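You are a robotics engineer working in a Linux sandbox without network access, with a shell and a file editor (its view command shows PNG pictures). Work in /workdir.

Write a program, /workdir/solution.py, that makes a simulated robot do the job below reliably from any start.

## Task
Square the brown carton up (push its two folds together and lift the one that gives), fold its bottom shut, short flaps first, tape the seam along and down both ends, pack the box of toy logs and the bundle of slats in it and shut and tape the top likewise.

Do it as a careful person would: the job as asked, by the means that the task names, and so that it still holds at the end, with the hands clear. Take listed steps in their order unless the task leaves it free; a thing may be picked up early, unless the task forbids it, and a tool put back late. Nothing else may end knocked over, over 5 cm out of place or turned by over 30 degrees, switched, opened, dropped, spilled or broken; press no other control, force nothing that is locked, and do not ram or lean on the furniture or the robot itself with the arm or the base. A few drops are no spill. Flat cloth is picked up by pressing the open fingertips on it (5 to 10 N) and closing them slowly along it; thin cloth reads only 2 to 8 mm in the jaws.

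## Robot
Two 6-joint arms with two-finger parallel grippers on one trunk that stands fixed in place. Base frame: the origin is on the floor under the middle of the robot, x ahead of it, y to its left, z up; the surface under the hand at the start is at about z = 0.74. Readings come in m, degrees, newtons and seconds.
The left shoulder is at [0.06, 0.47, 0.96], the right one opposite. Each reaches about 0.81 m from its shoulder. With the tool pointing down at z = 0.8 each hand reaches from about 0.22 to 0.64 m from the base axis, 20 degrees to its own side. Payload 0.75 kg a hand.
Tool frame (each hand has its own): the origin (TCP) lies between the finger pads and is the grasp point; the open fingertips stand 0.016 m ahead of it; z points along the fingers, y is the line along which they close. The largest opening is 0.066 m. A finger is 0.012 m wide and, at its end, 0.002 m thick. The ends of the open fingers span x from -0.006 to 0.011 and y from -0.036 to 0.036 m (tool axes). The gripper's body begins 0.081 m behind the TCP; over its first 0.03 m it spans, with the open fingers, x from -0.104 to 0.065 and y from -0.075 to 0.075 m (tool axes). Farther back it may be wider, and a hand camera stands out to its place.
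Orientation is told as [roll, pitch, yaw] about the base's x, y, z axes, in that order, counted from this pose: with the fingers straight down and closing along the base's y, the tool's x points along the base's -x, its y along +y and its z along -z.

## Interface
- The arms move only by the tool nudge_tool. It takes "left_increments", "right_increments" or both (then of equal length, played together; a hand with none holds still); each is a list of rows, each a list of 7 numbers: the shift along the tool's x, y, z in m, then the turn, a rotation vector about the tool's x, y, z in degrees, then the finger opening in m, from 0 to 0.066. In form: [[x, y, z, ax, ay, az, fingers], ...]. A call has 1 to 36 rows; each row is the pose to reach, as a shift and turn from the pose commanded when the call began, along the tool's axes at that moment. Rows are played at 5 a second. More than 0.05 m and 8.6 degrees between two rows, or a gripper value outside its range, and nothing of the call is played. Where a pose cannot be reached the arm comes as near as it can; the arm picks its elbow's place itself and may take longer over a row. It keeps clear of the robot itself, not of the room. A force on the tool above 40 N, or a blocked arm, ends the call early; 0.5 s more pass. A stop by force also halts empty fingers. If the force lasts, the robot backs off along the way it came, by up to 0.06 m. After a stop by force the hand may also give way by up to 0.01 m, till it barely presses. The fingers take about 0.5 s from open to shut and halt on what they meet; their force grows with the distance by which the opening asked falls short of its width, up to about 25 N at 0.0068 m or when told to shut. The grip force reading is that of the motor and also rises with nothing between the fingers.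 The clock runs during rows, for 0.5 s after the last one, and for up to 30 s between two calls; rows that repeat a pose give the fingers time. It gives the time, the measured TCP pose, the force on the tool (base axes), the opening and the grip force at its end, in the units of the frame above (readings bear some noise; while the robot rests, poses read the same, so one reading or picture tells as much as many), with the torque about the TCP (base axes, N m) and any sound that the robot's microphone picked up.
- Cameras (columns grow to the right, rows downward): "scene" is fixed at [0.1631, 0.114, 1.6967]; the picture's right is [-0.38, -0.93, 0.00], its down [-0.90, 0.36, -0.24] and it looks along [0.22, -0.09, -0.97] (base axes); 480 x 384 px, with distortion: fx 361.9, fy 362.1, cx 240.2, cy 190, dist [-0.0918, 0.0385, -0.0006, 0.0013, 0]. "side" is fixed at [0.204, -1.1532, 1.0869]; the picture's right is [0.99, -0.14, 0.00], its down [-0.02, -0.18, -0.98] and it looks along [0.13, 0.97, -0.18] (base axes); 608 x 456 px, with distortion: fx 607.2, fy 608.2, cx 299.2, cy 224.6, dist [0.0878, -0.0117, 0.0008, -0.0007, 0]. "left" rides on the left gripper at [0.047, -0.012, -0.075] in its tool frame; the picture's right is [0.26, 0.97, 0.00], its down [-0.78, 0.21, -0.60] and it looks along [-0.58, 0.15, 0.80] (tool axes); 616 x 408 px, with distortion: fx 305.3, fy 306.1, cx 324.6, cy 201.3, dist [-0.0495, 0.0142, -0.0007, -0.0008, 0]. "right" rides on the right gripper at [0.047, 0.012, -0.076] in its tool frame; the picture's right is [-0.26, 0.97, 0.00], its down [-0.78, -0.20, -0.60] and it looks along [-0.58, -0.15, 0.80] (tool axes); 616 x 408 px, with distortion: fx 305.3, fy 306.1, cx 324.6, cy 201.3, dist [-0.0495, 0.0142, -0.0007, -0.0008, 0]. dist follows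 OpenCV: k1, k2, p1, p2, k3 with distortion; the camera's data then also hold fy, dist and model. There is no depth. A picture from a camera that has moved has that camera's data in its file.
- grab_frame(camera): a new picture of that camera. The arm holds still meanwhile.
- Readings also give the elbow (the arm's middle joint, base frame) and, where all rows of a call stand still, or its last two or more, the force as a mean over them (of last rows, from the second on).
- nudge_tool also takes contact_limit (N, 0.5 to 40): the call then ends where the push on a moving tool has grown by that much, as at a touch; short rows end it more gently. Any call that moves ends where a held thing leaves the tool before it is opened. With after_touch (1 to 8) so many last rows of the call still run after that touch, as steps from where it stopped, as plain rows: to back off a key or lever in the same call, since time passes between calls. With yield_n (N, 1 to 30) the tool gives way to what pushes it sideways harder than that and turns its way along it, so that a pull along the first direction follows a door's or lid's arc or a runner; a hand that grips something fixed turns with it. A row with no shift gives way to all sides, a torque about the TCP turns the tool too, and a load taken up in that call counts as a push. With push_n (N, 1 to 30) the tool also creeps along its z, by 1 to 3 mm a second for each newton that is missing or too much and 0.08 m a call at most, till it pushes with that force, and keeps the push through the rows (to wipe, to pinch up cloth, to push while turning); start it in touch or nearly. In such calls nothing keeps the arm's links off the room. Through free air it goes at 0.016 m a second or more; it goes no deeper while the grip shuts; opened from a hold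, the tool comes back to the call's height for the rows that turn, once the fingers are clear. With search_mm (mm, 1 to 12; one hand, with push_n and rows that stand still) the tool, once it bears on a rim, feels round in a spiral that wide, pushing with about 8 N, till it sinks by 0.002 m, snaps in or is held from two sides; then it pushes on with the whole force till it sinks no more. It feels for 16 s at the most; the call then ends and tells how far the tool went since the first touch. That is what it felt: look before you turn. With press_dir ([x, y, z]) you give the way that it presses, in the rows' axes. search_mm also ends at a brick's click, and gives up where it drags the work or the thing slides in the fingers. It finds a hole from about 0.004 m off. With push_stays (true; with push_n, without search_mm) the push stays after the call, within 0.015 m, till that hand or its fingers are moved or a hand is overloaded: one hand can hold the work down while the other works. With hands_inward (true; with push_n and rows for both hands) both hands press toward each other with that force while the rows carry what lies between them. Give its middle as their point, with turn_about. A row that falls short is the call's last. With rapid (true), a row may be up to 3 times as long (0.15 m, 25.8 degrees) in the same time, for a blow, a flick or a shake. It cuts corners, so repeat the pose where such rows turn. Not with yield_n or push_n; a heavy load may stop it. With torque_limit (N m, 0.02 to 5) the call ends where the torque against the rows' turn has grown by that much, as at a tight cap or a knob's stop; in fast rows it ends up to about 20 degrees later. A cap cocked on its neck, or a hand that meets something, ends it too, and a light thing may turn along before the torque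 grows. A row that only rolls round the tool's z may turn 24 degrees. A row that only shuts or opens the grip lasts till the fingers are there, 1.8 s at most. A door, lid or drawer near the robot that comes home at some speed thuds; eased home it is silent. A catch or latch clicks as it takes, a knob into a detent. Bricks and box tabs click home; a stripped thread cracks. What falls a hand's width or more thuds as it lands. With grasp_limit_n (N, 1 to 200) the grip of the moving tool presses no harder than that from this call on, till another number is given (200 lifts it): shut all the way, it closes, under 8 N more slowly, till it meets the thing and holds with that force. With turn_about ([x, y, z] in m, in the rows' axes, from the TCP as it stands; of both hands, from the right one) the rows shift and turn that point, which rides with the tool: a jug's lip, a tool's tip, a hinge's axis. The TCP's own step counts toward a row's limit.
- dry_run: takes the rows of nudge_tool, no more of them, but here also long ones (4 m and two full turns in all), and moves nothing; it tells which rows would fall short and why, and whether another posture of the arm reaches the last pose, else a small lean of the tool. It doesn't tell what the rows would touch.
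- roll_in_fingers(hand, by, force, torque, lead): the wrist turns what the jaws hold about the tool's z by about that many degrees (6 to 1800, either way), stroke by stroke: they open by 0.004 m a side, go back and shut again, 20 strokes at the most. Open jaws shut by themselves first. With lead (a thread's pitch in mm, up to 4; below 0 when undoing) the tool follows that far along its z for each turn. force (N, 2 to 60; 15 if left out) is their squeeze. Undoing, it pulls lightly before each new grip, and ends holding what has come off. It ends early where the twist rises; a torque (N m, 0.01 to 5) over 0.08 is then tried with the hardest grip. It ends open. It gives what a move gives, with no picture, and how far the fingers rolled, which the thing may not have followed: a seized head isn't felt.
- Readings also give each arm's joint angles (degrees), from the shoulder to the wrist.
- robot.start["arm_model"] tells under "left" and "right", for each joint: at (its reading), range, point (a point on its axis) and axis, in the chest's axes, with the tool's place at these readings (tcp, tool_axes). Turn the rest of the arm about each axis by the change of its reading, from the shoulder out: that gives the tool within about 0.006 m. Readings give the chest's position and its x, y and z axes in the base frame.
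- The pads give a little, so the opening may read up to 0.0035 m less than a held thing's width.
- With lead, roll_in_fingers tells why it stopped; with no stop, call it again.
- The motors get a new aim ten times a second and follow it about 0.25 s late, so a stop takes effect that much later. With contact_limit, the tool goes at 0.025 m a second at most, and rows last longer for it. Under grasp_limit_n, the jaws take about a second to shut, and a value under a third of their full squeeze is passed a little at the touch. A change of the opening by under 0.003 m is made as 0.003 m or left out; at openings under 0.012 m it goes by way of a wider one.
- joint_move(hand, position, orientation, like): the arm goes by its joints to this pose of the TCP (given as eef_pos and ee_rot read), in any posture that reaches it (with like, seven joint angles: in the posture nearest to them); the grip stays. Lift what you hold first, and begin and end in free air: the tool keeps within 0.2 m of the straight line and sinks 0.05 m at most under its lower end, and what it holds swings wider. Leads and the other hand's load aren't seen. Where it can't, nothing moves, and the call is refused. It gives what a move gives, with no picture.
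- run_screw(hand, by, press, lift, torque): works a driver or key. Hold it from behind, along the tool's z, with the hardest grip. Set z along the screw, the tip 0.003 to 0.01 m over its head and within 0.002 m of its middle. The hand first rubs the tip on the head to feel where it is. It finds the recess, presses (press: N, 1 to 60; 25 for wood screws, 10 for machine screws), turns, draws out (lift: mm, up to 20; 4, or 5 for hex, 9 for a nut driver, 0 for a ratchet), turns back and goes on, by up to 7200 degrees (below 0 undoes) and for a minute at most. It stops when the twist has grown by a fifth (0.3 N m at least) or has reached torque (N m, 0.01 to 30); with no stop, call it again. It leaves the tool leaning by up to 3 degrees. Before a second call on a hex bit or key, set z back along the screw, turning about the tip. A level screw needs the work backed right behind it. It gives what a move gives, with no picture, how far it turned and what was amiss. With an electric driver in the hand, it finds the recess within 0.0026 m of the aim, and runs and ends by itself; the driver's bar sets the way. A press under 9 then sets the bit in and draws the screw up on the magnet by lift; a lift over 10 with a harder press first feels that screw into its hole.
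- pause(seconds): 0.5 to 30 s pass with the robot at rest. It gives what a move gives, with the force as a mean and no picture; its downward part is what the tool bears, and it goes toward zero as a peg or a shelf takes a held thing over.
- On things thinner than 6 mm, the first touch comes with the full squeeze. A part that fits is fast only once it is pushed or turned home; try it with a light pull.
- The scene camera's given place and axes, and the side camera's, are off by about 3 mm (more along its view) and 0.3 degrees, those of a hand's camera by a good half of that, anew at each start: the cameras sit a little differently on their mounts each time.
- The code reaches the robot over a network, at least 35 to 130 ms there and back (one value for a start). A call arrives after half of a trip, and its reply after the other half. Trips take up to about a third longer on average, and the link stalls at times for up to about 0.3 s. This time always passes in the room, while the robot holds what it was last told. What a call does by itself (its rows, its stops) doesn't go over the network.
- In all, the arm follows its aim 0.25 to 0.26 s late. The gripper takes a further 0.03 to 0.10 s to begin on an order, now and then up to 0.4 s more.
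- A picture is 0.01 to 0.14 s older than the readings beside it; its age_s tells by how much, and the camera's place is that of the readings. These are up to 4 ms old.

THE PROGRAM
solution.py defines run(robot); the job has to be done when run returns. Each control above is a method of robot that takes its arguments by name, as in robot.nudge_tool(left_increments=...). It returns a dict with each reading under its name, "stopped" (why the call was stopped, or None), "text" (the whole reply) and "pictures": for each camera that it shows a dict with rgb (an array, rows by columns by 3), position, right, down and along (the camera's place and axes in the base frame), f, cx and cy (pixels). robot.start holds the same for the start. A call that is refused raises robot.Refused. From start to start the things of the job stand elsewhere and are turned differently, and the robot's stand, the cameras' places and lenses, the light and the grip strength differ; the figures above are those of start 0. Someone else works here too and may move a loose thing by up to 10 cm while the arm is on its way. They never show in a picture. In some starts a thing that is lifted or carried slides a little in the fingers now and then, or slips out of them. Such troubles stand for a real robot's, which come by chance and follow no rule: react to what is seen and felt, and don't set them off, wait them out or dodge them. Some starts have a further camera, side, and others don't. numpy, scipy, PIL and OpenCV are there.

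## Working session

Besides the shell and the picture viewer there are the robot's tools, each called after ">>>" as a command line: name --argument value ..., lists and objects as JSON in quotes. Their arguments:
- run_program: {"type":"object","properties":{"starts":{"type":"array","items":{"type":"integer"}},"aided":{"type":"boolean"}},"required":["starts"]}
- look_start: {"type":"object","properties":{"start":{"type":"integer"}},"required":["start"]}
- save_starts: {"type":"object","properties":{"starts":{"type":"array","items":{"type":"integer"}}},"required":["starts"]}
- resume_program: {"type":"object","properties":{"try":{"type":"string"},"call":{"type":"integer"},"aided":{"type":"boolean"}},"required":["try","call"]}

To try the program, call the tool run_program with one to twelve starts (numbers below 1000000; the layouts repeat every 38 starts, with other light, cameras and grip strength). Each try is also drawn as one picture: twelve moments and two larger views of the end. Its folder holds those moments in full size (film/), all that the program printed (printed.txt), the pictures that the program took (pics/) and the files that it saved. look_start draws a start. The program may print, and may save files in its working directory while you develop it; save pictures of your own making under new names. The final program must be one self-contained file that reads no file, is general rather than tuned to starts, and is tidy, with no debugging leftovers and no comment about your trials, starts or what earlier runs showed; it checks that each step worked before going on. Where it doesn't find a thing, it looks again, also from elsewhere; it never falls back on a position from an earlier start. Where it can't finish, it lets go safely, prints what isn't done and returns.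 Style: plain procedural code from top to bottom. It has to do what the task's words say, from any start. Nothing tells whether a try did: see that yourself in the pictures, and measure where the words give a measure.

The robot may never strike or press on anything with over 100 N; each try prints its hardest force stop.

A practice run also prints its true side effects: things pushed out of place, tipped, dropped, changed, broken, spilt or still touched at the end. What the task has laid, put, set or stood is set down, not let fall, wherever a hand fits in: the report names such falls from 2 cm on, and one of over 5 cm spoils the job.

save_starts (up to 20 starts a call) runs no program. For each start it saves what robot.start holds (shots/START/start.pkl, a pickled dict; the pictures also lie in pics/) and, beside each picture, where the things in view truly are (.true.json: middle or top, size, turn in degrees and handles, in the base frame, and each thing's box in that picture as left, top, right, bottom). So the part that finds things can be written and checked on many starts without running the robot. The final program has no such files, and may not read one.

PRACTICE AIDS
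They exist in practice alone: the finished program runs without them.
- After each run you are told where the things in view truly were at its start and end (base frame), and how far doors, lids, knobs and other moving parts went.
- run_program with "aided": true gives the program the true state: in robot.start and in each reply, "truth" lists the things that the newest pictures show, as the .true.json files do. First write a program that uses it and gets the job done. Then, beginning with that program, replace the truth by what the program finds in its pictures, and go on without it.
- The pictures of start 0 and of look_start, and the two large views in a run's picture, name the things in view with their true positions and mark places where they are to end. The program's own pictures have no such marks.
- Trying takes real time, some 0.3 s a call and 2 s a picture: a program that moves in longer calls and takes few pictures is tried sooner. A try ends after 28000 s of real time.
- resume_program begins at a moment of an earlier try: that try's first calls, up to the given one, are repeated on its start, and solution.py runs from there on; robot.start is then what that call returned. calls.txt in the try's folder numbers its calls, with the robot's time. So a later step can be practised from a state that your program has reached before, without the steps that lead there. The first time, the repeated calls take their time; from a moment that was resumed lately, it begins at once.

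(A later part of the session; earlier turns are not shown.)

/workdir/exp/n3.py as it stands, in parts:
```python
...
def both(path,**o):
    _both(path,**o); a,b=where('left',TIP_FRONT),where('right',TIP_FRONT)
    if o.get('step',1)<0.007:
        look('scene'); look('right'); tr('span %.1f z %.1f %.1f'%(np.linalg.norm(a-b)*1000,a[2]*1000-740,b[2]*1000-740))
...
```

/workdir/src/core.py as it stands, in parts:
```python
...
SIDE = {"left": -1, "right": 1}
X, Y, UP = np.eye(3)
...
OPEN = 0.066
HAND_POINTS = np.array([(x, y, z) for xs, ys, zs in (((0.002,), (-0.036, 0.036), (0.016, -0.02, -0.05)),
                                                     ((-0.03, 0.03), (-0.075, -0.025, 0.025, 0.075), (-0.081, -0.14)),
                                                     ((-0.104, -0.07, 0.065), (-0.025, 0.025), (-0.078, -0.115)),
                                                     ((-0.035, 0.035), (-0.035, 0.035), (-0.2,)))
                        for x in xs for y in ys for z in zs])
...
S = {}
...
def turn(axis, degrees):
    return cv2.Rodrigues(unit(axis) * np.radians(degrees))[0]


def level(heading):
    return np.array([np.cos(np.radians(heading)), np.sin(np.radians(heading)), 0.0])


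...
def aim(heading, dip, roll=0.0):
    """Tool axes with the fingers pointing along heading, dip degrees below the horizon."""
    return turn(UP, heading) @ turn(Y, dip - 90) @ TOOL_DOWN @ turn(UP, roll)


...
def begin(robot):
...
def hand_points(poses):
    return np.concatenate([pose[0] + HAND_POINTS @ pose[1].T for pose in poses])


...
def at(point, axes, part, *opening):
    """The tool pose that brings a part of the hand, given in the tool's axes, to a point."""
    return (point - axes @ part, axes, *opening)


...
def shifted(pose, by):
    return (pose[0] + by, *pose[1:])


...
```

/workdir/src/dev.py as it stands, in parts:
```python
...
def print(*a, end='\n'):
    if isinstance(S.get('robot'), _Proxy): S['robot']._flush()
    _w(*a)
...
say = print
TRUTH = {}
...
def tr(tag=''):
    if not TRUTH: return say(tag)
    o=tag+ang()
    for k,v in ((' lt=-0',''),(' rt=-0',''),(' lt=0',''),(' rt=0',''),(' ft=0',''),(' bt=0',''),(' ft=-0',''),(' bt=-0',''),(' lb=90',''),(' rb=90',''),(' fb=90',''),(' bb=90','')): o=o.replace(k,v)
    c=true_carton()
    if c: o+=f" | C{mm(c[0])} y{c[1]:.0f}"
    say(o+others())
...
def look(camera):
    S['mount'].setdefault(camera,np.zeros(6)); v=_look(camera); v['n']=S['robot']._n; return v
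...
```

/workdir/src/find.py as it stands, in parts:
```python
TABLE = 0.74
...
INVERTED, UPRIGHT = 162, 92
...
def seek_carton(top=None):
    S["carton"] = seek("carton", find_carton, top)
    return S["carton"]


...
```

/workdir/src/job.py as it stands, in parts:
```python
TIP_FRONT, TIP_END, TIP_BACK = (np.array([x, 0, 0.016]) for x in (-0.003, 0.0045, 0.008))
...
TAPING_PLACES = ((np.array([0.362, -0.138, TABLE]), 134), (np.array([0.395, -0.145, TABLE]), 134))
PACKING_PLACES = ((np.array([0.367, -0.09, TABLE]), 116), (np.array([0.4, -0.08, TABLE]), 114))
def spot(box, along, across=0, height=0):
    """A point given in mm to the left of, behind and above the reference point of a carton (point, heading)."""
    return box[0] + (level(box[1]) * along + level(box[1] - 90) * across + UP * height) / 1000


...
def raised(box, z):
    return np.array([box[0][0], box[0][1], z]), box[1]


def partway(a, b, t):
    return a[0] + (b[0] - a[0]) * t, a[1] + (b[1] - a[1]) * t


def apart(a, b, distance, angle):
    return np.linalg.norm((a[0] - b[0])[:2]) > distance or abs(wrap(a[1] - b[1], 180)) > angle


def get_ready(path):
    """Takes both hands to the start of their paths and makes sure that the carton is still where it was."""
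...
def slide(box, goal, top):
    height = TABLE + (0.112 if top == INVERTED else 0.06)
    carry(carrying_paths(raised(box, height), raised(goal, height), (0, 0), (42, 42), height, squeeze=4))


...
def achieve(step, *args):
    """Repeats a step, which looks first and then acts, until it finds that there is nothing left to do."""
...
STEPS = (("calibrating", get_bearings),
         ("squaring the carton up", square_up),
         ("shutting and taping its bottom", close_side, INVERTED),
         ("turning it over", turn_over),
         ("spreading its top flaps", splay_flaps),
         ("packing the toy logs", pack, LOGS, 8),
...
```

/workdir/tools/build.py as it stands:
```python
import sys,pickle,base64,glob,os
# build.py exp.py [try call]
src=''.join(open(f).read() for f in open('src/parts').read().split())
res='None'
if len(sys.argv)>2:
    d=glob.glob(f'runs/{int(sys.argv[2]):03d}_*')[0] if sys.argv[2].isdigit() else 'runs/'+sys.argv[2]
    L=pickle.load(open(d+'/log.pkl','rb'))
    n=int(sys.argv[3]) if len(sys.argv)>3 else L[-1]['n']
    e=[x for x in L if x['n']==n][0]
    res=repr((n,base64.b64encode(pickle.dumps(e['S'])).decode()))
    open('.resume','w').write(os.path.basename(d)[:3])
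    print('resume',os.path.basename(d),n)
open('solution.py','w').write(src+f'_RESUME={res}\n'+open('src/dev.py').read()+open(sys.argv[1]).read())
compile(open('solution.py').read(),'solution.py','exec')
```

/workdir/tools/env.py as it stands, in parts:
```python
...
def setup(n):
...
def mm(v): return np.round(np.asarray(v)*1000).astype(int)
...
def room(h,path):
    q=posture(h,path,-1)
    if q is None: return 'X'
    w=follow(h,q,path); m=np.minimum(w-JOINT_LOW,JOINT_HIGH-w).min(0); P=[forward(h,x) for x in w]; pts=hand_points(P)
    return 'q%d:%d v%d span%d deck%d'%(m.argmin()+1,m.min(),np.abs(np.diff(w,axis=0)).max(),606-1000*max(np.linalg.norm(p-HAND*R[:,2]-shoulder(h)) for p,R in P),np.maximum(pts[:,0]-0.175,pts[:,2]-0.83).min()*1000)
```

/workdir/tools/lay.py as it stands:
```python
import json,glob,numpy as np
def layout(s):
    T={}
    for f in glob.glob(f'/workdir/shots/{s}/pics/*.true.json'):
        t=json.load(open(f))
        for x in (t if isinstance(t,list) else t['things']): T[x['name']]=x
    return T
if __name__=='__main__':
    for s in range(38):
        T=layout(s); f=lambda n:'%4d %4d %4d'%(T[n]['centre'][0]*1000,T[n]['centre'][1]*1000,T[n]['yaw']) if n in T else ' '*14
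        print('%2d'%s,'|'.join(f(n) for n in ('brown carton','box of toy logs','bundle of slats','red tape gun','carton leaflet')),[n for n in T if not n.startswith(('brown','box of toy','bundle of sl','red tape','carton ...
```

```bash
cd /workdir/tools && cat > r4.py <<'E'
from env import *
setup(2)
def lpose(box,roll,gap,hd,dip):
    return at(spot(box,112+gap),aim(hd,dip,roll),TIP_END,0.0)
def lpath(start,goal,rolls,lift,swerve,hds,dips):
    P=[];B=[]
    def add(box,t,gap,up=0):
        P.append(shifted(lpose(box,np.interp(t,[0,1],rolls),gap,np.interp(t,[0,1],hds),np.interp(t,[0,1],dips)),UP*up)); B.append((box,t))
    add(start,0,25,0.14); add(start,0,25); add(start,0,0)
    for t in np.linspace(0,1,13):
        p,h=partway(start,goal,t); add(raised((p,h+swerve*np.sin(np.pi*t)),lift),t,0)
    add(goal,1,0); add(goal,1,25); add(goal,1,25,0.2)
    return P,B
def body(P,B):
    d=[]
    for p,(box,t) in zip(P,B):
        pts=p[0]+HAND_POINTS[6:]@p[1].T; q=(pts-box[0])@turn(UP,box[1])  # along, -across, up
        r=np.hypot(q[:,1],q[:,2]); d.append(np.maximum(q[:,0]-0.111,r-0.135).min())
    return int(min(d)*1000),int((hand_points(P)[:,2].min()-TABLE)*1000)
for far in (0,1):
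  work=partway(*TAPING_PLACES,far); pk=partway(*PACKING_PLACES,far)
  for w in (work,(work[0]+[-0.012,-0.005,0],131)):
    start,goal=raised(w,TABLE+0.111),raised(pk,TABLE+0.054)
    print('far',far,mm(w[0]))
    for rolls in ((45,45),(-135,45),(-90,90),(-45,135),(0,180),(45,225),(-100,45),(-170,45)):
        for hds,dips in (((-80,-80),(30,38)),((-70,-75),(25,34))):
            P,B=lpath(start,goal,rolls,TABLE+0.195,-6,hds,dips)
            print('  ',rolls,hds,dips,room('left',P),body(P,B))
E
python3 r4.py
```

```text
far 0 [ 362 -138  740]
   (45, 45) (-80, -80) (30, 38) q2:36 v11 span202 deck36 (16, 35)
   (45, 45) (-70, -75) (25, 34) q2:36 v12 span220 deck18 (31, 34)
   (-135, 45) (-80, -80) (30, 38) X (10, 35)
   (-135, 45) (-70, -75) (25, 34) q6:18 v12 span223 deck16 (19, 34)
   (-90, 90) (-80, -80) (30, 38) X (10, 25)
   (-90, 90) (-70, -75) (25, 34) q2:36 v11 span221 deck3 (22, 24)
   (-45, 135) (-80, -80) (30, 38) q2:36 v11 span200 deck14 (10, 32)
   (-45, 135) (-70, -75) (25, 34) q2:35 v11 span220 deck4 (17, 28)
   (0, 180) (-80, -80) (30, 38) q6:20 v11 span201 deck33 (10, 26)
   (0, 180) (-70, -75) (25, 34) q6:8 v11 span219 deck21 (26, 16)
   (45, 225) (-80, -80) (30, 38) X (16, 32)
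   (45, 225) (-70, -75) (25, 34) X (34, 28)
   (-100, 45) (-80, -80) (30, 38) X (10, 35)
   (-100, 45) (-70, -75) (25, 34) q2:36 v12 span222 deck15 (20, 34)
   (-170, 45) (-80, -80) (30, 38) X (10, 35)
   (-170, 45) (-70, -75) (25, 34) X (18, 34)
far 0 [ 350 -143  740]
   (45, 45) (-80, -80) (30, 38) q2:36 v12 span205 deck29 (20, 35)
   (45, 45) (-70, -75) (25, 34) q2:36 v12 span222 deck11 (31, 34)
   (-135, 45) (-80, -80) (30, 38) X (10, 35)
   (-135, 45) (-70, -75) (25, 34) q6:24 v12 span225 deck16 (19, 34)
   (-90, 90) (-80, -80) (30, 38) X (10, 25)
   (-90, 90) (-70, -75) (25, 34) q2:36 v11 span224 deck3 (24, 24)
   (-45, 135) (-80, -80) (30, 38) q2:36 v11 span203 deck14 (10, 32)
   (-45, 135) (-70, -75) (25, 34) q2:35 v11 span222 deck4 (22, 28)
   (0, 180) (-80, -80) (30, 38) q6:20 v12 span203 deck33 (11, 26)
   (0, 180) (-70, -75) (25, 34) q6:8 v11 span221 deck21 (28, 16)
   (45, 225) (-80, -80) (30, 38) X (21, 32)
   (45, 225) (-70, -75) (25, 34) X (34, 28)
   (-100, 45) (-80, -80) (30, 38) X (10, 35)
   (-100, 45) (-70, -75) (25, 34) q2:36 v12 span224 deck9 (20, 34)
   (-170, 45) (-80, -80) (30, 38) X (10, 35)
   (-170, 45) (-70, -75) (25, 34) X (19, 34)
far 1 [ 395 -145  740]
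   (45, 45) (-80, -80) (30, 38) q2:35 v9 span180 deck44 (16, 35)
   (45, 45) (-70, -75) (25, 34) q2:34 v11 span200 deck33 (33, 34)
   (-135, 45) (-80, -80) (30, 38) X (10, 35)
   (-135, 45) (-70, -75) (25, 34) X (19, 34)
   (-90, 90) (-80, -80) (30, 38) X (10, 25)
   (-90, 90) (-70, -75) (25, 34) q2:34 v10 span200 deck32 (22, 24)
   (-45, 135) (-80, -80) (30, 38) q2:34 v9 span178 deck48 (10, 32)
   (-45, 135) (-70, -75) (25, 34) q2:34 v11 span199 deck37 (17, 28)
   (0, 180) (-80, -80) (30, 38) q6:26 v9 span178 deck47 (10, 26)
   (0, 180) (-70, -75) (25, 34) q6:14 v11 span198 deck38 (26, 16)
   (45, 225) (-80, -80) (30, 38) X (16, 32)
   (45, 225) (-70, -75) (25, 34) X (35, 28)
   (-100, 45) (-80, -80) (30, 38) X (10, 35)
   (-100, 45) (-70, -75) (25, 34) q6:29 v10 span201 deck30 (21, 34)
   (-170, 45) (-80, -80) (30, 38) X (10, 35)
   (-170, 45) (-70, -75) (25, 34) X (19, 34)
far 1 [ 383 -150  740]
   (45, 45) (-80, -80) (30, 38) q2:35 v9 span183 deck44 (21, 35)
   (45, 45) (-70, -75) (25, 34) q2:34 v10 span202 deck26 (33, 34)
   (-135, 45) (-80, -80) (30, 38) X (10, 35)
   (-135, 45) (-70, -75) (25, 34) q6:1 v9 span205 deck30 (20, 34)
   (-90, 90) (-80, -80) (30, 38) X (10, 25)
   (-90, 90) (-70, -75) (25, 34) q2:34 v10 span203 deck32 (25, 24)
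   (-45, 135) (-80, -80) (30, 38) q2:34 v9 span181 deck46 (10, 32)
   (-45, 135) (-70, -75) (25, 34) q2:34 v11 span201 deck37 (22, 28)
   (0, 180) (-80, -80) (30, 38) q6:26 v9 span181 deck47 (11, 26)
   (0, 180) (-70, -75) (25, 34) q6:14 v11 span201 deck38 (28, 16)
   (45, 225) (-80, -80) (30, 38) X (21, 32)
   (45, 225) (-70, -75) (25, 34) q6:0 v10 span202 deck26 (35, 28)
   (-100, 45) (-80, -80) (30, 38) X (10, 35)
   (-100, 45) (-70, -75) (25, 34) q6:33 v10 span203 deck24 (21, 34)
   (-170, 45) (-80, -80) (30, 38) X (10, 35)
   (-170, 45) (-70, -75) (25, 34) X (19, 34)
```

```bash
cd /workdir && cat > exp/q1.py <<'E'
def spin_true(head):
    N=TRUTH['_new']; out=[]
    for n in (' right wall',' back wall',' left wall'):
        if 'brown carton'+n in N:
            v=np.array(TRUTH['brown carton'+n]['axis']); out.append((n[1],int(np.degrees(np.arctan2(v@level(head-90),v[2]))),TRUTH['brown carton'+n]['now']))
    return out
def over(box,t,gap,h,push,roll,skew,lift=None,opening=OPEN):
    start, goal = raised(box, TABLE + 0.111), raised(S["packing"], TABLE + 0.054)
    point,heading=partway(start,goal,t); b=(point,heading-6*np.sin(np.pi*t))
    if lift: b=raised(b,lift)
    F=level(b[1])*SIDE[h]*push
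    if h=='left':
        axes=aim(min(b[1]-180,-80),np.interp(b[0][2]-TABLE,[0.06,0.11],[38,30]),np.interp(t,[0,1],roll))
        return (*at(spot(b,112+gap),axes,TIP_END,0.0),F)
    spin,dip=np.interp(t,[0,1],(182,-2)),np.interp(t,[0,1],(-40,40))
    axes=turn(level(b[1]),spin-180)@turn(UP,skew)@turn(level(b[1]),180)@aim(b[1],dip)
    return (*at(spot(b,-109-gap-5.5*abs(np.sin(np.radians(dip)))),axes,TIP_END,opening),F)
def experiment(robot):
    begin(robot)
    for w,f,*a in STEPS[:3]:
        if not achieve(f,*a): return
    for name,gap_,push,roll,sk,op in (('push+roll',-2,13,(-30,150),1,OPEN),('push',-2,13,(45,45),1,OPEN),('push44',-2,13,(45,45),1,.044),('roll',-12,0,(-30,150),0,OPEN),('base',-12,0,(45,45),0,OPEN)):
        box=seek_carton(INVERTED)
        if apart(box,S['work'],0.03,10): slide(box,S['work'],INVERTED); box=seek_carton(INVERTED)
        skew=sk*0.7*(box.wall-90); say('VARIANT',name,'skew',skew)
        P=lambda h,t,g,p,lift=None:over(box,t,g,h,p,roll,skew,lift,op)
        L=TABLE+0.195
        get_ready(lambda h:[shifted(P(h,0,25,0),UP*0.14),P(h,0,25,0)]+[P(h,t,0,0,L) for t in np.linspace(0,1,13)])
        both(lambda h:P(h,0,25,0),step=0.02)
        both(lambda h:[P(h,0,1,0),P(h,0,gap_,push)],step=0.005)
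        for ts in (np.arange(0,7),np.arange(7,13),np.arange(11,-1,-1)):
            both(lambda h:[P(h,t/12,gap_,push,L) for t in ts],step=0.012,swing=5)
            look('scene'); tr(f'SPIN want {184*ts[-1]/12:.0f} true {spin_true(125)}')
        both(lambda h:[P(h,0,gap_,push),P(h,0,1,0),P(h,0,25,0)],step=0.006)
        both(lambda h:shifted(P(h,0,25,0),UP*0.16),step=0.025)
E
python3 tools/build.py exp/q1.py
```

```text
(no output)
```

>>> run_program --starts '[5,0]' --aided true

```text
start 5: the program ran to its end; ended at 606 s after 287 calls; force stops 0; side effects: none; picture: runs/095_start5/film.png
truly, at the start (base frame, m): brown carton middle [0.414, -0.074, 0.742], turned -90.0 degrees; box of toy logs middle [0.32, 0.132, 0.761], turned 108.0 degrees; brown carton inside top [0.375, -0.074, 0.813], turned -90.0 degrees; bundle of slats middle [0.465, 0.156, 0.755], turned -12.0 degrees; brown carton back bottom flap middle [0.334, -0.214, 0.751], turned to 0.0 degrees (shut 90.0, open 0.0); brown carton front bottom flap middle [0.333, -0.074, 0.742], turned to 0.0 degrees (shut 90.0, open 0.0); brown carton right bottom flap middle [0.338, -0.249, 0.744], turned to -0.0 degrees (shut 90.0, open 0.0); brown carton back wall middle [0.416, -0.213, 0.751], turned to 178.0 degrees (shut 90.0, open 0.0); brown carton left bottom flap middle [0.337, -0.039, 0.748], turned to 0.0 degrees (shut 90.0, open 0.0); brown carton right wall middle [0.416, -0.249, 0.744], turned to 2.0 degrees (shut 90.0, open 0.0); brown carton left wall middle [0.414, -0.038, 0.748], turned to 2.0 degrees (shut 90.0, open 0.0); brown carton back top flap middle [0.497, -0.213, 0.751], turned to 0.0 degrees (shut 90.0, open 0.0); brown carton right top flap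 middle [0.493, -0.248, 0.744], turned to -0.0 degrees (shut 90.0, open 0.0); brown carton front top flap middle [0.496, -0.073, 0.742], turned to 0.0 degrees (shut 90.0, open 0.0); brown carton left top flap middle [0.491, -0.038, 0.748], turned to 0.0 degrees (shut 90.0, open 0.0); red tape gun middle [0.442, -0.448, 0.769], turned 11.0 degrees
truly, at the end (base frame, m): brown carton middle [0.39, -0.092, 0.885], turned -47.0 degrees; box of toy logs middle [0.32, 0.132, 0.761], turned 108.0 degrees; brown carton inside top [0.419, -0.065, 0.814], turned -47.0 degrees; bundle of slats middle [0.465, 0.156, 0.755], turned -12.0 degrees; brown carton front top flap middle [0.331, -0.148, 0.885], turned to 1.0 degrees (shut 90.0, open 0.0); brown carton right top flap middle [0.405, -0.22, 0.814], turned to 1.5 degrees (shut 90.0, open 0.0); brown carton left top flap middle [0.259, -0.065, 0.814], turned to -0.0 degrees (shut 90.0, open 0.0); brown carton left wall middle [0.315, -0.012, 0.814], turned to 92.3 degrees (shut 90.0, open 0.0); brown carton right wall middle [0.462, -0.168, 0.813], turned to 92.3 degrees (shut 90.0, open 0.0); brown carton left bottom flap middle [0.37, -0.009, 0.812], turned to 89.6 degrees (shut 90.0, open 0.0); brown carton front bottom flap middle [0.424, -0.061, 0.85], turned to 89.7 degrees (shut 90.0, open 0.0); brown carton right bottom flap middle [0.468, -0.113, 0.815], turned to 89.7 degrees (shut 90.0, open 0.0); brown carton back bottom flap middle [0.42, -0.056, 0.777], turned to 89.2 degrees (shut 90.0, open 0.0); red tape gun middle [0.439, -0.447, 0.769], turned 11.0 degrees; brown carton back top flap middle [0.327, -0.144, 0.742], turned to 1.1 degrees (shut 90.0, open 0.0); brown carton back wall middle [0.387, -0.088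, 0.742], turned to 87.7 degrees (shut 90.0, open 0.0)
truly, parts that move: brown carton back bottom flap turns from 90 (shut) to 0 (open) degrees: 0 at the start, 0 to 90.3 on the way, 89.2 at the end; brown carton front bottom flap turns from 90 (shut) to 0 (open) degrees: 0 at the start, 0 to 90.4 on the way, 89.7 at the end; brown carton right bottom flap turns from 90 (shut) to 0 (open) degrees: -0 at the start, -0 to 118.8 on the way, 89.7 at the end; brown carton back wall turns from 90 (shut) to 0 (open) degrees: 178 at the start, 45 to 178 on the way, 87.7 at the end; brown carton left bottom flap turns from 90 (shut) to 0 (open) degrees: 0 at the start, 0 to 125.8 on the way, 89.6 at the end; brown carton right wall turns from 90 (shut) to 0 (open) degrees: 2 at the start, 2 to 135 on the way, 92.3 at the end; brown carton left wall turns from 90 (shut) to 0 (open) degrees: 2 at the start, 2 to 135 on the way, 92.3 at the end; brown carton back top flap turns from 90 (shut) to 0 (open) degrees: 0 at the start, -0.6 to 6.7 on the way, 1.1 at the end

start 0: the program ran to its end; ended at 593 s after 286 calls; force stops 0; side effects: none; picture: runs/095_start0/film.png
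truly, at the start (base frame, m): brown carton middle [0.377, -0.025, 0.742], turned -85.0 degrees; box of toy logs middle [0.342, 0.185, 0.761], turned 74.0 degrees; brown carton inside top [0.338, -0.028, 0.813], turned -85.0 degrees; bundle of slats middle [0.563, 0.203, 0.755], turned 174.0 degrees; brown carton back bottom flap middle [0.307, -0.171, 0.751], turned to 0.0 degrees (shut 90.0, open 0.0); brown carton back wall middle [0.388, -0.165, 0.751], turned to 178.0 degrees (shut 90.0, open 0.0); brown carton front bottom flap middle [0.296, -0.032, 0.742], turned to 0.0 degrees (shut 90.0, open 0.0); brown carton right bottom flap middle [0.314, -0.206, 0.744], turned to -0.0 degrees (shut 90.0, open 0.0); brown carton right wall middle [0.391, -0.2, 0.744], turned to 2.0 degrees (shut 90.0, open 0.0); brown carton left bottom flap middle [0.297, 0.004, 0.748], turned to 0.0 degrees (shut 90.0, open 0.0); brown carton left wall middle [0.374, 0.01, 0.748], turned to 2.0 degrees (shut 90.0, open 0.0); brown carton back top flap middle [0.469, -0.158, 0.751], turned to 0.0 degrees (shut 90.0, open 0.0); brown carton right top flap middle [0.468, -0.194, 0.744], turned to -0.0 degrees (shut 90.0, open 0.0); brown carton front top flap middle [0.458, -0.019, 0.742], turned to 0.0 degrees (shut 90.0, open 0.0); brown carton left top flap middle [0.451, 0.016, 0.748], turned to 0.0 degrees (shut 90.0, open 0.0); carton leaflet middle [0.663, -0.061, 0.873], turned -84.0 degrees
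truly, at the end (base frame, m): brown carton middle [0.449, -0.047, 0.885], turned -71.0 degrees; box of toy logs middle [0.343, 0.186, 0.761], turned 75.0 degrees; brown carton inside top [0.486, -0.034, 0.814], turned -71.0 degrees; bundle of slats middle [0.563, 0.203, 0.755], turned 174.0 degrees; brown carton front top flap middle [0.372, -0.074, 0.885], turned to 1.1 degrees (shut 90.0, open 0.0); brown carton right top flap middle [0.411, -0.172, 0.814], turned to 0.0 degrees (shut 90.0, open 0.0); brown carton left top flap middle [0.34, 0.029, 0.814], turned to 0.3 degrees (shut 90.0, open 0.0); brown carton right wall middle [0.484, -0.146, 0.813], turned to 90.9 degrees (shut 90.0, open 0.0); brown carton right bottom flap middle [0.512, -0.099, 0.814], turned to 89.6 degrees (shut 90.0, open 0.0); brown carton left wall middle [0.413, 0.055, 0.814], turned to 90.9 degrees (shut 90.0, open 0.0); brown carton front bottom flap middle [0.492, -0.032, 0.85], turned to 89.7 degrees (shut 90.0, open 0.0); red tape gun middle [0.47, -0.41, 0.769], turned -4.0 degrees; brown carton left bottom flap middle [0.464, 0.035, 0.813], turned to 89.6 degrees (shut 90.0, open 0.0); brown carton back top flap middle [0.371, -0.072, 0.742], turned to 1.0 degrees (shut 90.0, open 0.0); brown carton back bottom flap middle [0.492, -0.029, 0.777], turned to 89.1 degrees (shut 90.0, open 0.0); brown carton back wall middle [0.448, -0.045, 0.742], turned to 89.1 degrees (shut 90.0, open 0.0)
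truly, parts that move: brown carton back bottom flap turns from 90 (shut) to 0 (open) degrees: 0 at the start, 0 to 90.3 on the way, 89.1 at the end; brown carton back wall turns from 90 (shut) to 0 (open) degrees: 178 at the start, 45 to 178 on the way, 89.1 at the end; brown carton front bottom flap turns from 90 (shut) to 0 (open) degrees: 0 at the start, 0 to 90.4 on the way, 89.7 at the end; brown carton right bottom flap turns from 90 (shut) to 0 (open) degrees: -0 at the start, -0 to 115.5 on the way, 89.6 at the end; brown carton right wall turns from 90 (shut) to 0 (open) degrees: 2 at the start, 2 to 135.1 on the way, 90.9 at the end; brown carton left bottom flap turns from 90 (shut) to 0 (open) degrees: 0 at the start, 0 to 122.9 on the way, 89.6 at the end; brown carton left wall turns from 90 (shut) to 0 (open) degrees: 2 at the start, 2 to 135.1 on the way, 90.9 at the end; brown carton back top flap turns from 90 (shut) to 0 (open) degrees: 0 at the start, -2.1 to 3.4 on the way, 1 at the end
```

```bash
cd /workdir && for s in 5 0; do echo "== start $s"; awk '/^VARIANT/{f=1} f' runs/095_start$s/log.txt | grep -E "VARIANT|SPIN|FIND|Trouble|rror" | cut -c1-170; done; awk '/^VARIANT/{f=1} f' runs/095_start5/log.txt | head -22 | cut -c1-200
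```

```text
== start 5
VARIANT push+roll skew 1.616224509973435
SPIN want 92 true [('r', -91, 92.2), ('b', -91, 87.8), ('l', -91, 92.2)] ft=1 lw=92 | C[ 351 -120  938] y117
SPIN want 184 true [('r', 176, 92.2), ('b', 176, 87.8), ('l', 176, 92.2)] ft=1 lw=92 | C[364 -93 925] y116
SPIN want 0 true [('r', 0, 92.2), ('b', 0, 87.8), ('l', 0, 92.2)] lw=92 | C[ 353 -143  940] y131
  FIND carton162 pics 189-191 [76/1/0 95/1/5 96/0/0] 1.5s -> [ 349 -142] y132 w93 f[86 88 92] err[-1  1] 0.6 || ft=1 | C[ 350 -143  856] y131
VARIANT push skew 2.0634097540734047
SPIN want 92 true [('r', -91, 92.2), ('b', -91, 87.8), ('l', -91, 92.2)] ft=1 lw=92 | C[ 351 -119  940] y117
SPIN want 184 true [('r', 177, 92.2), ('b', 177, 87.8), ('l', 177, 92.2)] ft=1 lw=92 | C[360 -94 930] y117
SPIN want 0 true [('r', 1, 92.2), ('b', 1, 87.8), ('l', 1, 92.2)] lw=92 | C[ 351 -140  944] y131
  FIND carton162 pics 215-217 [76/0/0 95/0/5 95/0/0] 1.5s -> [ 345 -140] y132 w93 f[87 85 92] err[0 1] -0.2 || | C[ 346 -141  856] y132
VARIANT push44 skew 2.014356001194854
SPIN want 92 true [('r', -92, 92.2), ('b', -92, 87.8), ('l', -92, 92.2)] ft=1 lw=92 | C[ 350 -119  940] y117
SPIN want 184 true [('r', -173, 92.2), ('b', -173, 87.8), ('l', -173, 92.2)] ft=1 lw=92 | C[360 -94 930] y116
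SPIN want 0 true [('r', 1, 92.2), ('b', 1, 87.8), ('l', 1, 92.2)] lw=92 | C[ 348 -136  946] y131
  FIND carton162 pics 241-243 [76/0/0 94/1/6 96/0/0] 1.7s -> [ 343 -136] y132 w93 f[86 86 92] err[-1  2] 0.5 || | C[ 344 -138  856] y131
VARIANT roll skew 0.0
SPIN want 92 true [('r', -91, 92.2), ('b', -91, 87.8), ('l', -91, 92.2)] bt=-1 ft=1 lw=92 | C[ 352 -120  940] y119
SPIN want 184 true [('r', -175, 92.2), ('b', -175, 87.8), ('l', -175, 92.2)] bt=-1 ft=1 lw=92 | C[ 360 -100  920] y119
SPIN want 0 true [('r', 8, 92.2), ('b', 8, 87.8), ('l', 8, 92.3)] bb=89 bt=-1 ft=1 lw=92 | C[ 352 -138  936] y128
  FIND carton162 pics 267-269 [77/1/0 94/1/6 96/0/0] 1.6s -> [ 349 -132] y129 w93 f[87 86 92] err[0 1] 0.2 || bb=89 | C[ 349 -133  856] y129
VARIANT base skew 0.0
SPIN want 92 true [('r', -60, 92.2), ('b', -60, 87.8), ('l', -60, 92.2)] bb=89 lw=92 | C[ 365 -114  938] y121
SPIN want 184 true [('r', -106, 92.2), ('b', -106, 87.8), ('l', -106, 92.2)] bb=89 ft=1 lw=92 | C[364 -98 929] y116
SPIN want 0 true [('r', 41, 92.3), ('b', 41, 87.7), ('l', 41, 92.3)] bb=89 ft=1 rt=2 lw=92 | C[ 347 -136  952] y127
== start 0
VARIANT push+roll skew 1.193544743966666
SPIN want 92 true [('r', -91, 90.9), ('b', -91, 89.2), ('l', -91, 90.9)] bt=-1 ft=1 lw=91 | C[ 355 -116  934] y118
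SPIN want 184 true [('r', 175, 90.9), ('b', 175, 89.1), ('l', 175, 90.9)] bt=-1 ft=1 lw=91 | C[368 -87 929] y116
SPIN want 0 true [('r', 0, 90.9), ('b', 0, 89.1), ('l', 0, 90.9)] bt=-1 lw=91 | C[ 354 -144  940] y132
  FIND carton162 pics 187-189 [87/1/0 94/1/5 94/2/1] 1.3s -> [ 354 -145] y131 w92 f[87 89 93] err[ 3 -2] -1.1 || ft=1 | C[ 352 -143  856] y132
VARIANT push skew 1.1656418264152562
SPIN want 92 true [('r', -91, 90.9), ('b', -91, 89.1), ('l', -91, 90.9)] bt=-1 ft=1 lw=91 | C[ 358 -116  936] y117
SPIN want 184 true [('r', 176, 90.9), ('b', 176, 89.1), ('l', 176, 90.9)] bt=-1 ft=1 lw=91 | C[367 -87 937] y117
SPIN want 0 true [('r', 0, 90.9), ('b', 0, 89.1), ('l', 0, 90.9)] bt=-1 lw=91 | C[ 352 -144  942] y132
  FIND carton162 pics 213-215 [86/1/0 94/1/5 93/1/1] 1.4s -> [ 352 -146] y132 w91 f[90 89 91] err[ 3 -1] -0.6 || ft=1 | C[ 350 -145  856] y132
VARIANT push44 skew 0.9811584292929125
SPIN want 92 true [('r', -91, 90.9), ('b', -91, 89.1), ('l', -91, 90.9)] ft=1 lw=91 | C[ 356 -116  937] y117
SPIN want 184 true [('r', -174, 90.9), ('b', -174, 89.1), ('l', -174, 90.9)] ft=1 lw=91 | C[365 -88 935] y117
SPIN want 0 true [('r', 9, 90.9), ('b', 9, 89.1), ('l', 9, 90.9)] ft=1 lw=91 | C[ 352 -144  942] y133
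  FIND carton162 pics 239-241 [86/2/0 93/1/5 91/1/0] 1.6s -> [ 346 -149] y132 w91 f[88 86 91] err[1 0] -0.7 || ft=1 | C[ 345 -149  856] y133
VARIANT roll skew 0.0
SPIN want 92 true [('r', -91, 90.9), ('b', -91, 89.2), ('l', -91, 90.9)] ft=1 lw=91 | C[ 356 -123  938] y119
SPIN want 184 true [('r', -174, 90.9), ('b', -174, 89.1), ('l', -174, 90.9)] bb=89 ft=1 lw=91 | C[365 -94 924] y119
SPIN want 0 true [('r', 9, 90.9), ('b', 9, 89.1), ('l', 9, 90.9)] bb=89 ft=1 lw=91 | C[ 353 -150  938] y131
  FIND carton162 pics 266-268 [87/1/0 94/2/5 94/1/2] 1.5s -> [ 353 -147] y129 w92 f[88 87 93] err[ 3 -2] -1.2 || bb=89 ft=1 | C[ 351 -145  856] y131
VARIANT base skew 0.0
SPIN want 92 true [('r', -66, 90.9), ('b', -66, 89.1), ('l', -66, 90.9)] bb=89 lw=91 | C[ 366 -118  934] y121
SPIN want 184 true [('r', -125, 90.9), ('b', -125, 89.1), ('l', -125, 90.9)] bb=89 ft=1 lw=91 | C[369 -92 928] y116
SPIN want 0 true [('r', 33, 90.9), ('b', 33, 89.1), ('l', 33, 90.9)] bb=89 ft=1 lw=91 | C[ 350 -150  950] y129
VARIANT push+roll skew 1.616224509973435
#166 t352 | l [262 -26 1016] e[2 0 13] a1.7 F[-1 0 2] w65.8
#167 t353 | l [259 -27 1014] e[0 0 11] a1.3 F[0 1 2] w0.0
#168 t355 | r [453 -256 1009] e[0 -2 11] a1.8 F[0 -1 3] w66.0
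#169 t356 | r [453 -256 1008] e[0 -1 10] a1.5 F[-2 -2 1] w66.0
#173 t359 | l [258 -27 862] e[-2 0 0] a0.1 F[1 -1 4] w0.0 | r [451 -256 859] e[-2 -1 1] a0.1 F[0 0 2] w66.0
#174 t361 | l [277 -47 864] e[0 0 2] a0.3 F[-14 23  6] w0.0 | r [436 -239 858] e[1 -5 0] a0.4 F[19 -11 -3] w66.0
#175 t367 | l [302 -7 945] e[1 -1 0] a0.3 F[0 2 -4] w0.0 | r [421 -224 935] e[1 -2 -1] a0.5 F[-2 -12  2] w66.0
SPIN want 92 true [('r', -91, 92.2), ('b', -91, 87.8), ('l', -91, 92.2)] ft=1 lw=92 | C[ 351 -120  938] y117
#177 t373 | l [315 25 938] e[2 1 -1] a0.4 F[0 3 -4] w0.0 | r [421 -202 947] e[2 -3 -2] a0.3 F[15 -10 -3] w66.0
SPIN want 184 true [('r', 176, 92.2), ('b', 176, 87.8), ('l', 176, 92.2)] ft=1 lw=92 | C[364 -93 925] y116
#179 t381 | l [290 -26 948] e[0 -1 2] a0.2 F[-12 21  2] w0.0 | r [426 -236 933] e[2 -3 -3] a0.6 F[9 -14 -6] w66.0
#180 t384 | l [278 -47 947] e[0 0 1] a0.3 F[-10 19  0] w0.0 | r [437 -239 941] e[2 -5 0] a0.6 F[-2 -14 -1] w66.0
SPIN want 0 true [('r', 0, 92.2), ('b', 0, 87.8), ('l', 0, 92.2)] lw=92 | C[ 353 -143  940] y131
#182 t388 | l [260 -25 860] e[0 2 -3] a0.4 F[5 -8 -5] w0.0 | r [453 -255 860] e[0 -1 2] a0.4 F[-11 -2  2] w66.0
#183 t390 | l [259 -26 1023] e[0 0 1] a0.5 F[-1 -2 -5] w0.0 | r [454 -255 1019] e[1 0 1] a0.5 F[1 0 -4] w66.0
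#184 t394 | l [358 271 1184] e[-2 1 4] a1.2 F[-6 2 -6] w0.0
#185 t396 | l [358 272 1184] e[-2 2 4] a1.1 F[-4 2 -7] w66.0
#186 t398 | r [463 -388 1140] e[3  2 -10] a1.4 F[1 1 -4] w66.0
#187 t399 | r [463 -388 1140] e[3  2 -10] a1.4 F[2 1 -3] w66.0
#188 t400 | r [463 -388 1141] e[3 2 -9] a1.3 F[2 1 -2] w66.0
  FIND carton162 pics 189-191 [76/1/0 95/1/5 96/0/0] 1.5s -> [ 349 -142] y132 w93 f[86 88 92] err[-1  1] 0.6 || ft=1 | C[ 350 -143  856] y131
```

```bash
cd /workdir && cat tools/span.py; python3 tools/span.py '089*' | cut -c1-220 | head -70
```

```text
import sys; sys.path.insert(0,'/workdir/tools')
from data import *
for d in sorted(glob.glob('/workdir/runs/'+sys.argv[1])):
    if not os.path.exists(d+'/log.pkl'): continue
    L=log(d); lines=open(d+'/log.txt').read().split('\n')
    for i,l in enumerate(lines):
        if l.startswith('-- open_tube'):
            ns=[int(m[1]) for x in lines[i+1:i+9] for m in [re.match(r'#(\d+) t\d+ \| l .* \| r ',x)] if m][1:6]
            o=[]
            for n in ns:
                S.update(L[n]['S']); a,b=where('left',TIP_FRONT),where('right',TIP_FRONT)
                o.append('%.1f(z%d,%d)'%(np.linalg.norm(a-b)*1000,a[2]*1000-740,b[2]*1000-740))
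            print(os.path.basename(d),*o)
089_start0 369.0(z5,3) 346.7(z4,8) 341.2(z4,53) 244.3(z30,143)
089_start10 365.8(z0,6) 334.7(z1,14) 306.5(z9,57) 232.7(z30,125)
089_start10 365.8(z0,7) 318.8(z5,16) 306.5(z9,58) 234.5(z31,125)
089_start10 366.6(z0,7) 340.9(z3,15) 305.1(z10,58) 235.3(z30,127)
089_start15 371.0(z6,7) 349.8(z5,11) 343.9(z6,57) 247.8(z30,147)
089_start18 367.5(z5,6) 350.7(z4,11) 344.4(z5,54) 249.7(z31,145)
089_start20 371.3(z4,7)
089_start20 371.7(z4,8)
089_start20 372.5(z4,8)
089_start20 371.9(z4,7)
089_start20 370.4(z4,7)
089_start20 369.4(z4,7)
089_start20 369.6(z4,7)
089_start20 370.4(z4,8)
089_start28 370.0(z4,4) 348.6(z4,10) 343.2(z4,54) 248.3(z27,144)
089_start32 369.0(z6,5) 348.4(z6,10) 342.8(z6,55) 246.6(z31,145)
089_start33 369.6(z5,4)
089_start33 370.8(z5,4)
089_start33 370.2(z5,4)
089_start33 370.7(z4,4) 346.7(z4,9) 341.6(z5,51) 252.1(z27,143)
089_start4 369.0(z3,4) 347.5(z2,9) 347.0(z2,50) 347.1(z2,52) 369.9(z2,9)
089_start5 368.2(z5,3) 347.9(z6,9) 342.2(z5,53) 249.3(z28,142)
089_start7 371.5(z3,5) 349.1(z3,10) 343.8(z3,54) 251.0(z26,145)
089_start9 365.3(z5,8) 318.4(z9,20) 302.9(z16,60) 229.5(z36,124)
089_start9 366.5(z5,8) 336.2(z6,18) 304.2(z16,59) 229.3(z37,125)
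089_start9 366.4(z5,8) 339.5(z7,16) 306.2(z16,60) 230.2(z36,126)
089_start9 368.8(z5,5) 347.1(z5,10) 341.3(z5,57) 250.6(z27,144)
```

```bash
cd /workdir && awk '/^-- open_tube/{f=1} f' runs/089_start4/log.txt | head -24 | cut -c1-170; echo; awk '/^-- open_tube/{f=1} f' runs/089_start9/log.txt | head -14 | cut -c1-170; grep -E "^(==|--|Trouble|  FIND)" runs/089_start10/log.txt | cut -c1-200 | head -50
```

```text
-- open_tube
#41 t65 | l [479 56 857] e[0 -1 0] a0.3 F[-12 10  1] w54.1
#42 t68 | r [383 -318 863] e[0 0 1] a0.5 F[1 0 4] w55.9
#46 t69 | l [477 57 777] e[-2 0 0] a0.2 F[2 -3 2] w54.1 | r [382 -318 783] e[-1 0 1] a0.4 F[2 0 4] w55.9
#47 t71 | l [480 57 757] e[0 -1 4] a0.3 F[4 -2 14] w54.9 | r [385 -317 758] e[2 0 5] a0.6 F[-11 -9 19] w56.4
#48 t73 | l [477 47 757] e[0 1 1] a0.4 F[-3 15 3] w54.1 | r [389 -307 763] e[3 0 1] a0.4 F[-6 -11  3] w55.9
#49 t76 | l [479 50 757] e[3 2 1] a0.4 F[18 2 -4] w54.1 | r [391 -301 804] e[3 -2 -1] a0.4 F[-2 -14 -4] w55.9
#50 t76 | l [479 50 757] e[3 3 1] a0.5 F[11 12 -7] w54.1 | r [391 -300 806] e[3 -1 1] a0.3 F[-6 -19 -5] w55.9
#51 t79 | l [480 57 757] e[1 0 1] a0.3 F[14 -11 -5] w54.1 | r [382 -318 763] e[-1 0 1] a0.1 F[6 2 -5] w55.9
#52 t81 | l [478 47 757] e[1 1 1] a0.2 F[-2 14 1] w54.1 | r [389 -307 765] e[3 0 1] a0.4 F[-7 -12  4] w55.9
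#53 t84 | l [477 46 757] e[0 -1 1] a0.3 F[18 -3 -6] w54.1 | r [390 -298 809] e[2 1 2] a0.2 F[-3 -11 -4] w55.9
#54 t90 | l [472 18 779] e[4 6 -3] a0.8 F[14 -3 -8] w54.1 | r [409 -217 897] e[0 -1 -1] a0.2 F[-8 -7 13] w55.6
#55 t93 | l [486 83 927] e[0 -1 0] a0.4 F[-1 0 -5] w65.0
#56 t98 | r [442 -122 860] e[6 -10  9] a0.9 F[-11 -16 23] w56.2
#57 t104 | r [397 -266 893] e[0 0 -2] a0.3 F[8 4 -2] w55.9
#58 t105 | r [393 -281 951] e[0 -1 -1] a0.1 F[1 1 -6] w55.9
== square_up
#59 t108 | l [359 270 1179] e[-1 0 -1] a0.3 F[-1 0 -6] w65.0
#60 t109 | r [459 -391 1149] e[-1 -1 -1] a0.3 F[-11 -1 -7] w65.8
  FIND carton162 pics 61-63 [99/0/51 96/1/36 97/0/27] 1.4s -> None || bb=0 rb=0 | C[ 436 -110  813] y75
  FIND carton0 pics 61-63 [95/0/0 94/1/3 94/1/4] 0.3s -> [ 441 -105] y75 w83 f[] err[ 3 -3] -0.2 || bb=0 rb=0 | C[ 436 -110  813] y75
  FIND logs pics 61-63 [89/2/0 86/2/0 26/0/0] -> [422 130] y33 err[ 3 -3] 0.4
  FIND slats pics 61-63 [88/2/0 92/0/0 54/1/0] -> [668 143] y-2 err[ 1 -3] 0.3
  FIND gun pics 61-63 [86/3/0 85/3/0 70/0/0] -> [ 370 -425] y-0 err[ 2 -1] 0.7

-- open_tube
#41 t66 | l [474 104 858] e[0 0 1] a0.2 F[-10  8  1] w55.9
#42 t70 | r [530 -279 863] e[1 1 0] a0.3 F[-9 -2 2] w53.9
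#46 t72 | l [475 103 778] e[0 -1 1] a0.3 F[2 -2 3] w55.9 | r [530 -276 785] e[1 3 3] a0.8 F[-4 0 7] w53.6
#47 t74 | l [476 104 760] e[1 -1 7] a0.1 F[-4 3 14] w54.6 | r [533 -274 763] e[4 4 10] a1.3 F[-6 -1 12] w54.0
#48 t76 | l [472 79 764] e[-5 -12  5] a1.0 F[-9 8 2] w55.9 | r [526 -252 773] e[-1 16 6] a1.5 F[-4 0 0] w53.9
#49 t78 | l [471 76 770] e[-5 -18 11] a2.0 F[11 -10 -5] w55.9 | r [519 -238 813] e[-7 22 4] a1.9 F[-1 0 -6] w53.9
#50 t85 | l [480 56 784] e[-1 -1 0] a0.3 F[8 -8 -7] w55.9 | r [509 -176 879] e[-6 -1 -22] a2.5 F[-10 -6  0] w53.9
#51 t88 | l [471 131 925] e[0 0 -2] a0.3 F[11 -5 -3] w65.8
#52 t93 | r [504 -85 830] e[5 -16 -21] a2.7 F[-12 -11  1] w53.9
#53 t99 | r [521 -227 894] e[0 0 -1] a0.1 F[12 4 -1] w53.9
#54 t100 | r [524 -241 952] e[0 0 1] a0.2 F[0 0 -5] w53.9
== square_up
#55 t102 | l [360 270 1179] e[0 0 -1] a0.3 F[-9 5 -9] w65.8
== get_bearings
== square_up
  FIND carton162 pics 24-26 [77/18/51 63/25/43 91/6/24] 2.0s -> None || bb=0 rb=-0 | C[ 487 -130  746] y90 logs[ 408  164  761 -151    0] slats[603 158 755   6   0] gun[ 506 -414  769    0    0]
  FIND carton0 pics 24-26 [96/0/0 94/2/0 96/1/0] 0.4s -> [489 -58] y91 w-0 f[] err[2 2] 1.5 || bb=0 rb=-0 | C[ 487 -130  746] y90
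  FIND logs pics 24-26 [89/4/0 85/3/0 82/11/2] -> [407 163] y29 err[-1 -1] -0.2
  FIND slats pics 24-26 [44/7/0 89/0/0 66/11/2] -> [600 159] y7 err[-3  1] 0.6
  FIND gun pics 24-26 [84/2/0 80/4/0 88/1/0] -> [ 415 -428] y0 err[3 4] 0.0
-- open_tube
== square_up
  FIND carton162 pics 43-45 [79/15/49 61/25/42 93/4/21] 1.9s -> None || bb=0 rb=0 | C[ 488 -154  746] y90 gun[ 506 -418  769   -1    0] leaflet[ 791 -130  873  -90    0]
  FIND carton0 pics 43-45 [96/0/0 94/2/2 97/0/0] 0.3s -> [492 -82] y91 w0 f[] err[5 2] 1.1 || bb=0 rb=0 | C[ 488 -154  746] y90
  FIND logs pics 43-45 [90/3/0 84/3/0 83/10/1] -> [408 164] y29 err[0 0] -0.0
  FIND slats pics 43-45 [45/7/0 88/1/0 67/10/0] -> [601 159] y7 err[-2  1] 1.3
  FIND gun pics 43-45 [83/2/0 78/4/0 86/2/0] -> [ 415 -430] y-0 err[2 4] 0.5
-- drag_flat
== square_up
  FIND carton162 pics 57-59 [77/18/50 62/25/43 91/6/28] 1.5s -> None || bb=0 rb=0 | C[ 490 -138  746] y89
  FIND carton0 pics 57-59 [96/0/0 94/2/0 97/1/0] 0.3s -> [496 -66] y90 w-1 f[] err[4 2] 1.0 || bb=0 rb=0 | C[ 490 -138  746] y89
  FIND logs pics 57-59 [88/4/0 85/2/0 82/11/2] -> [406 164] y30 err[-2  0] 0.6
  FIND slats pics 57-59 [46/3/0 88/1/0 67/10/2] -> [601 159] y7 err[-2  1] 0.7
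  FIND gun pics 57-59 [83/2/0 79/4/0 85/3/0] -> [ 415 -430] y-1 err[2 4] 0.3
-- open_tube
== square_up
  FIND carton162 pics 76-78 [78/15/48 61/25/42 94/4/23] 1.6s -> None || bb=0 rb=0 | C[ 490 -163  746] y88 gun[ 506 -425  769   -2    0]
  FIND carton0 pics 76-78 [96/0/0 94/2/3 97/0/0] 0.3s -> [497 -92] y89 w-0 f[] err[5 1] 0.9 || bb=0 rb=0 | C[ 490 -163  746] y88
  FIND logs pics 76-78 [89/3/0 84/3/0 82/11/0] -> [407 164] y29 err[-1  0] 0.2
  FIND slats pics 76-78 [40/5/0 89/0/0 63/10/0] -> [599 159] y6 err[-4  1] 0.5
  FIND gun pics 76-78 [83/2/0 79/3/0 73/5/0] -> [ 413 -435] y-2 err[1 5] 0.2
-- drag_flat
== square_up
  FIND carton162 pics 90-92 [77/18/50 61/26/42 92/5/24] 1.6s -> None || bb=0 rb=0 | C[ 490 -148  746] y88
  FIND carton0 pics 90-92 [96/0/0 94/2/0 97/1/0] 0.3s -> [497 -77] y89 w-0 f[] err[4 2] 0.9 || bb=0 rb=0 | C[ 490 -148  746] y88
  FIND logs pics 90-92 [89/3/0 85/3/0 82/11/1] -> [407 164] y29 err[-1  0] 0.2
  FIND slats pics 90-92 [39/5/0 89/1/0 65/10/1] -> [600 159] y6 err[-3  1] 0.0
  FIND gun pics 90-92 [83/2/0 80/3/0 80/1/0] -> [ 413 -435] y-2 err[1 5] 0.0
-- open_tube
== square_up
  FIND carton162 pics 109-111 [78/15/48 60/26/42 95/3/23] 1.9s -> None || bb=0 rb=0 | C[ 490 -176  746] y87 gun[ 504 -435  769   -7    0]
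  FIND carton0 pics 109-111 [95/0/1 93/3/3 97/0/0] 0.3s -> [ 499 -104] y88 w1 f[] err[5 2] 0.9 || bb=0 rb=0 | C[ 490 -176  746] y87
  FIND logs pics 109-111 [89/4/0 85/3/0 81/11/1] -> [407 163] y29 err[-1 -1] -0.5
  FIND slats pics 109-111 [41/7/0 89/1/0 66/10/0] -> [600 159] y7 err[-3  1] 0.6
  FIND gun pics 109-111 [56/4/5 64/6/2 62/0/0] -> [ 538 -430] y84 err[129  10] -88.6
Trouble: there is no room to square the carton up
-- let_go
== square_up
  FIND carton162 pics 116-118 [77/16/48 59/27/41 95/3/22] 1.6s -> None || bb=0 rb=0 | C[ 490 -176  746] y87
  FIND carton0 pics 116-118 [95/0/1 94/2/3 97/1/0] 0.3s -> [ 499 -105] y88 w0 f[] err[5 1] 1.2 || bb=0 rb=0 | C[ 490 -176  746] y87
  FIND logs pics 116-118 [89/3/0 84/3/0 82/11/1] -> [407 164] y29 err[-1  0] 0.2
  FIND slats pics 116-118 [43/7/0 88/1/0 67/10/0] -> [601 159] y7 err[-2  1] 0.6
  FIND gun pics 116-118 [81/3/0 80/3/0 0/0/0] -> [ 411 -436] y-8 err[2 4] -0.8
```

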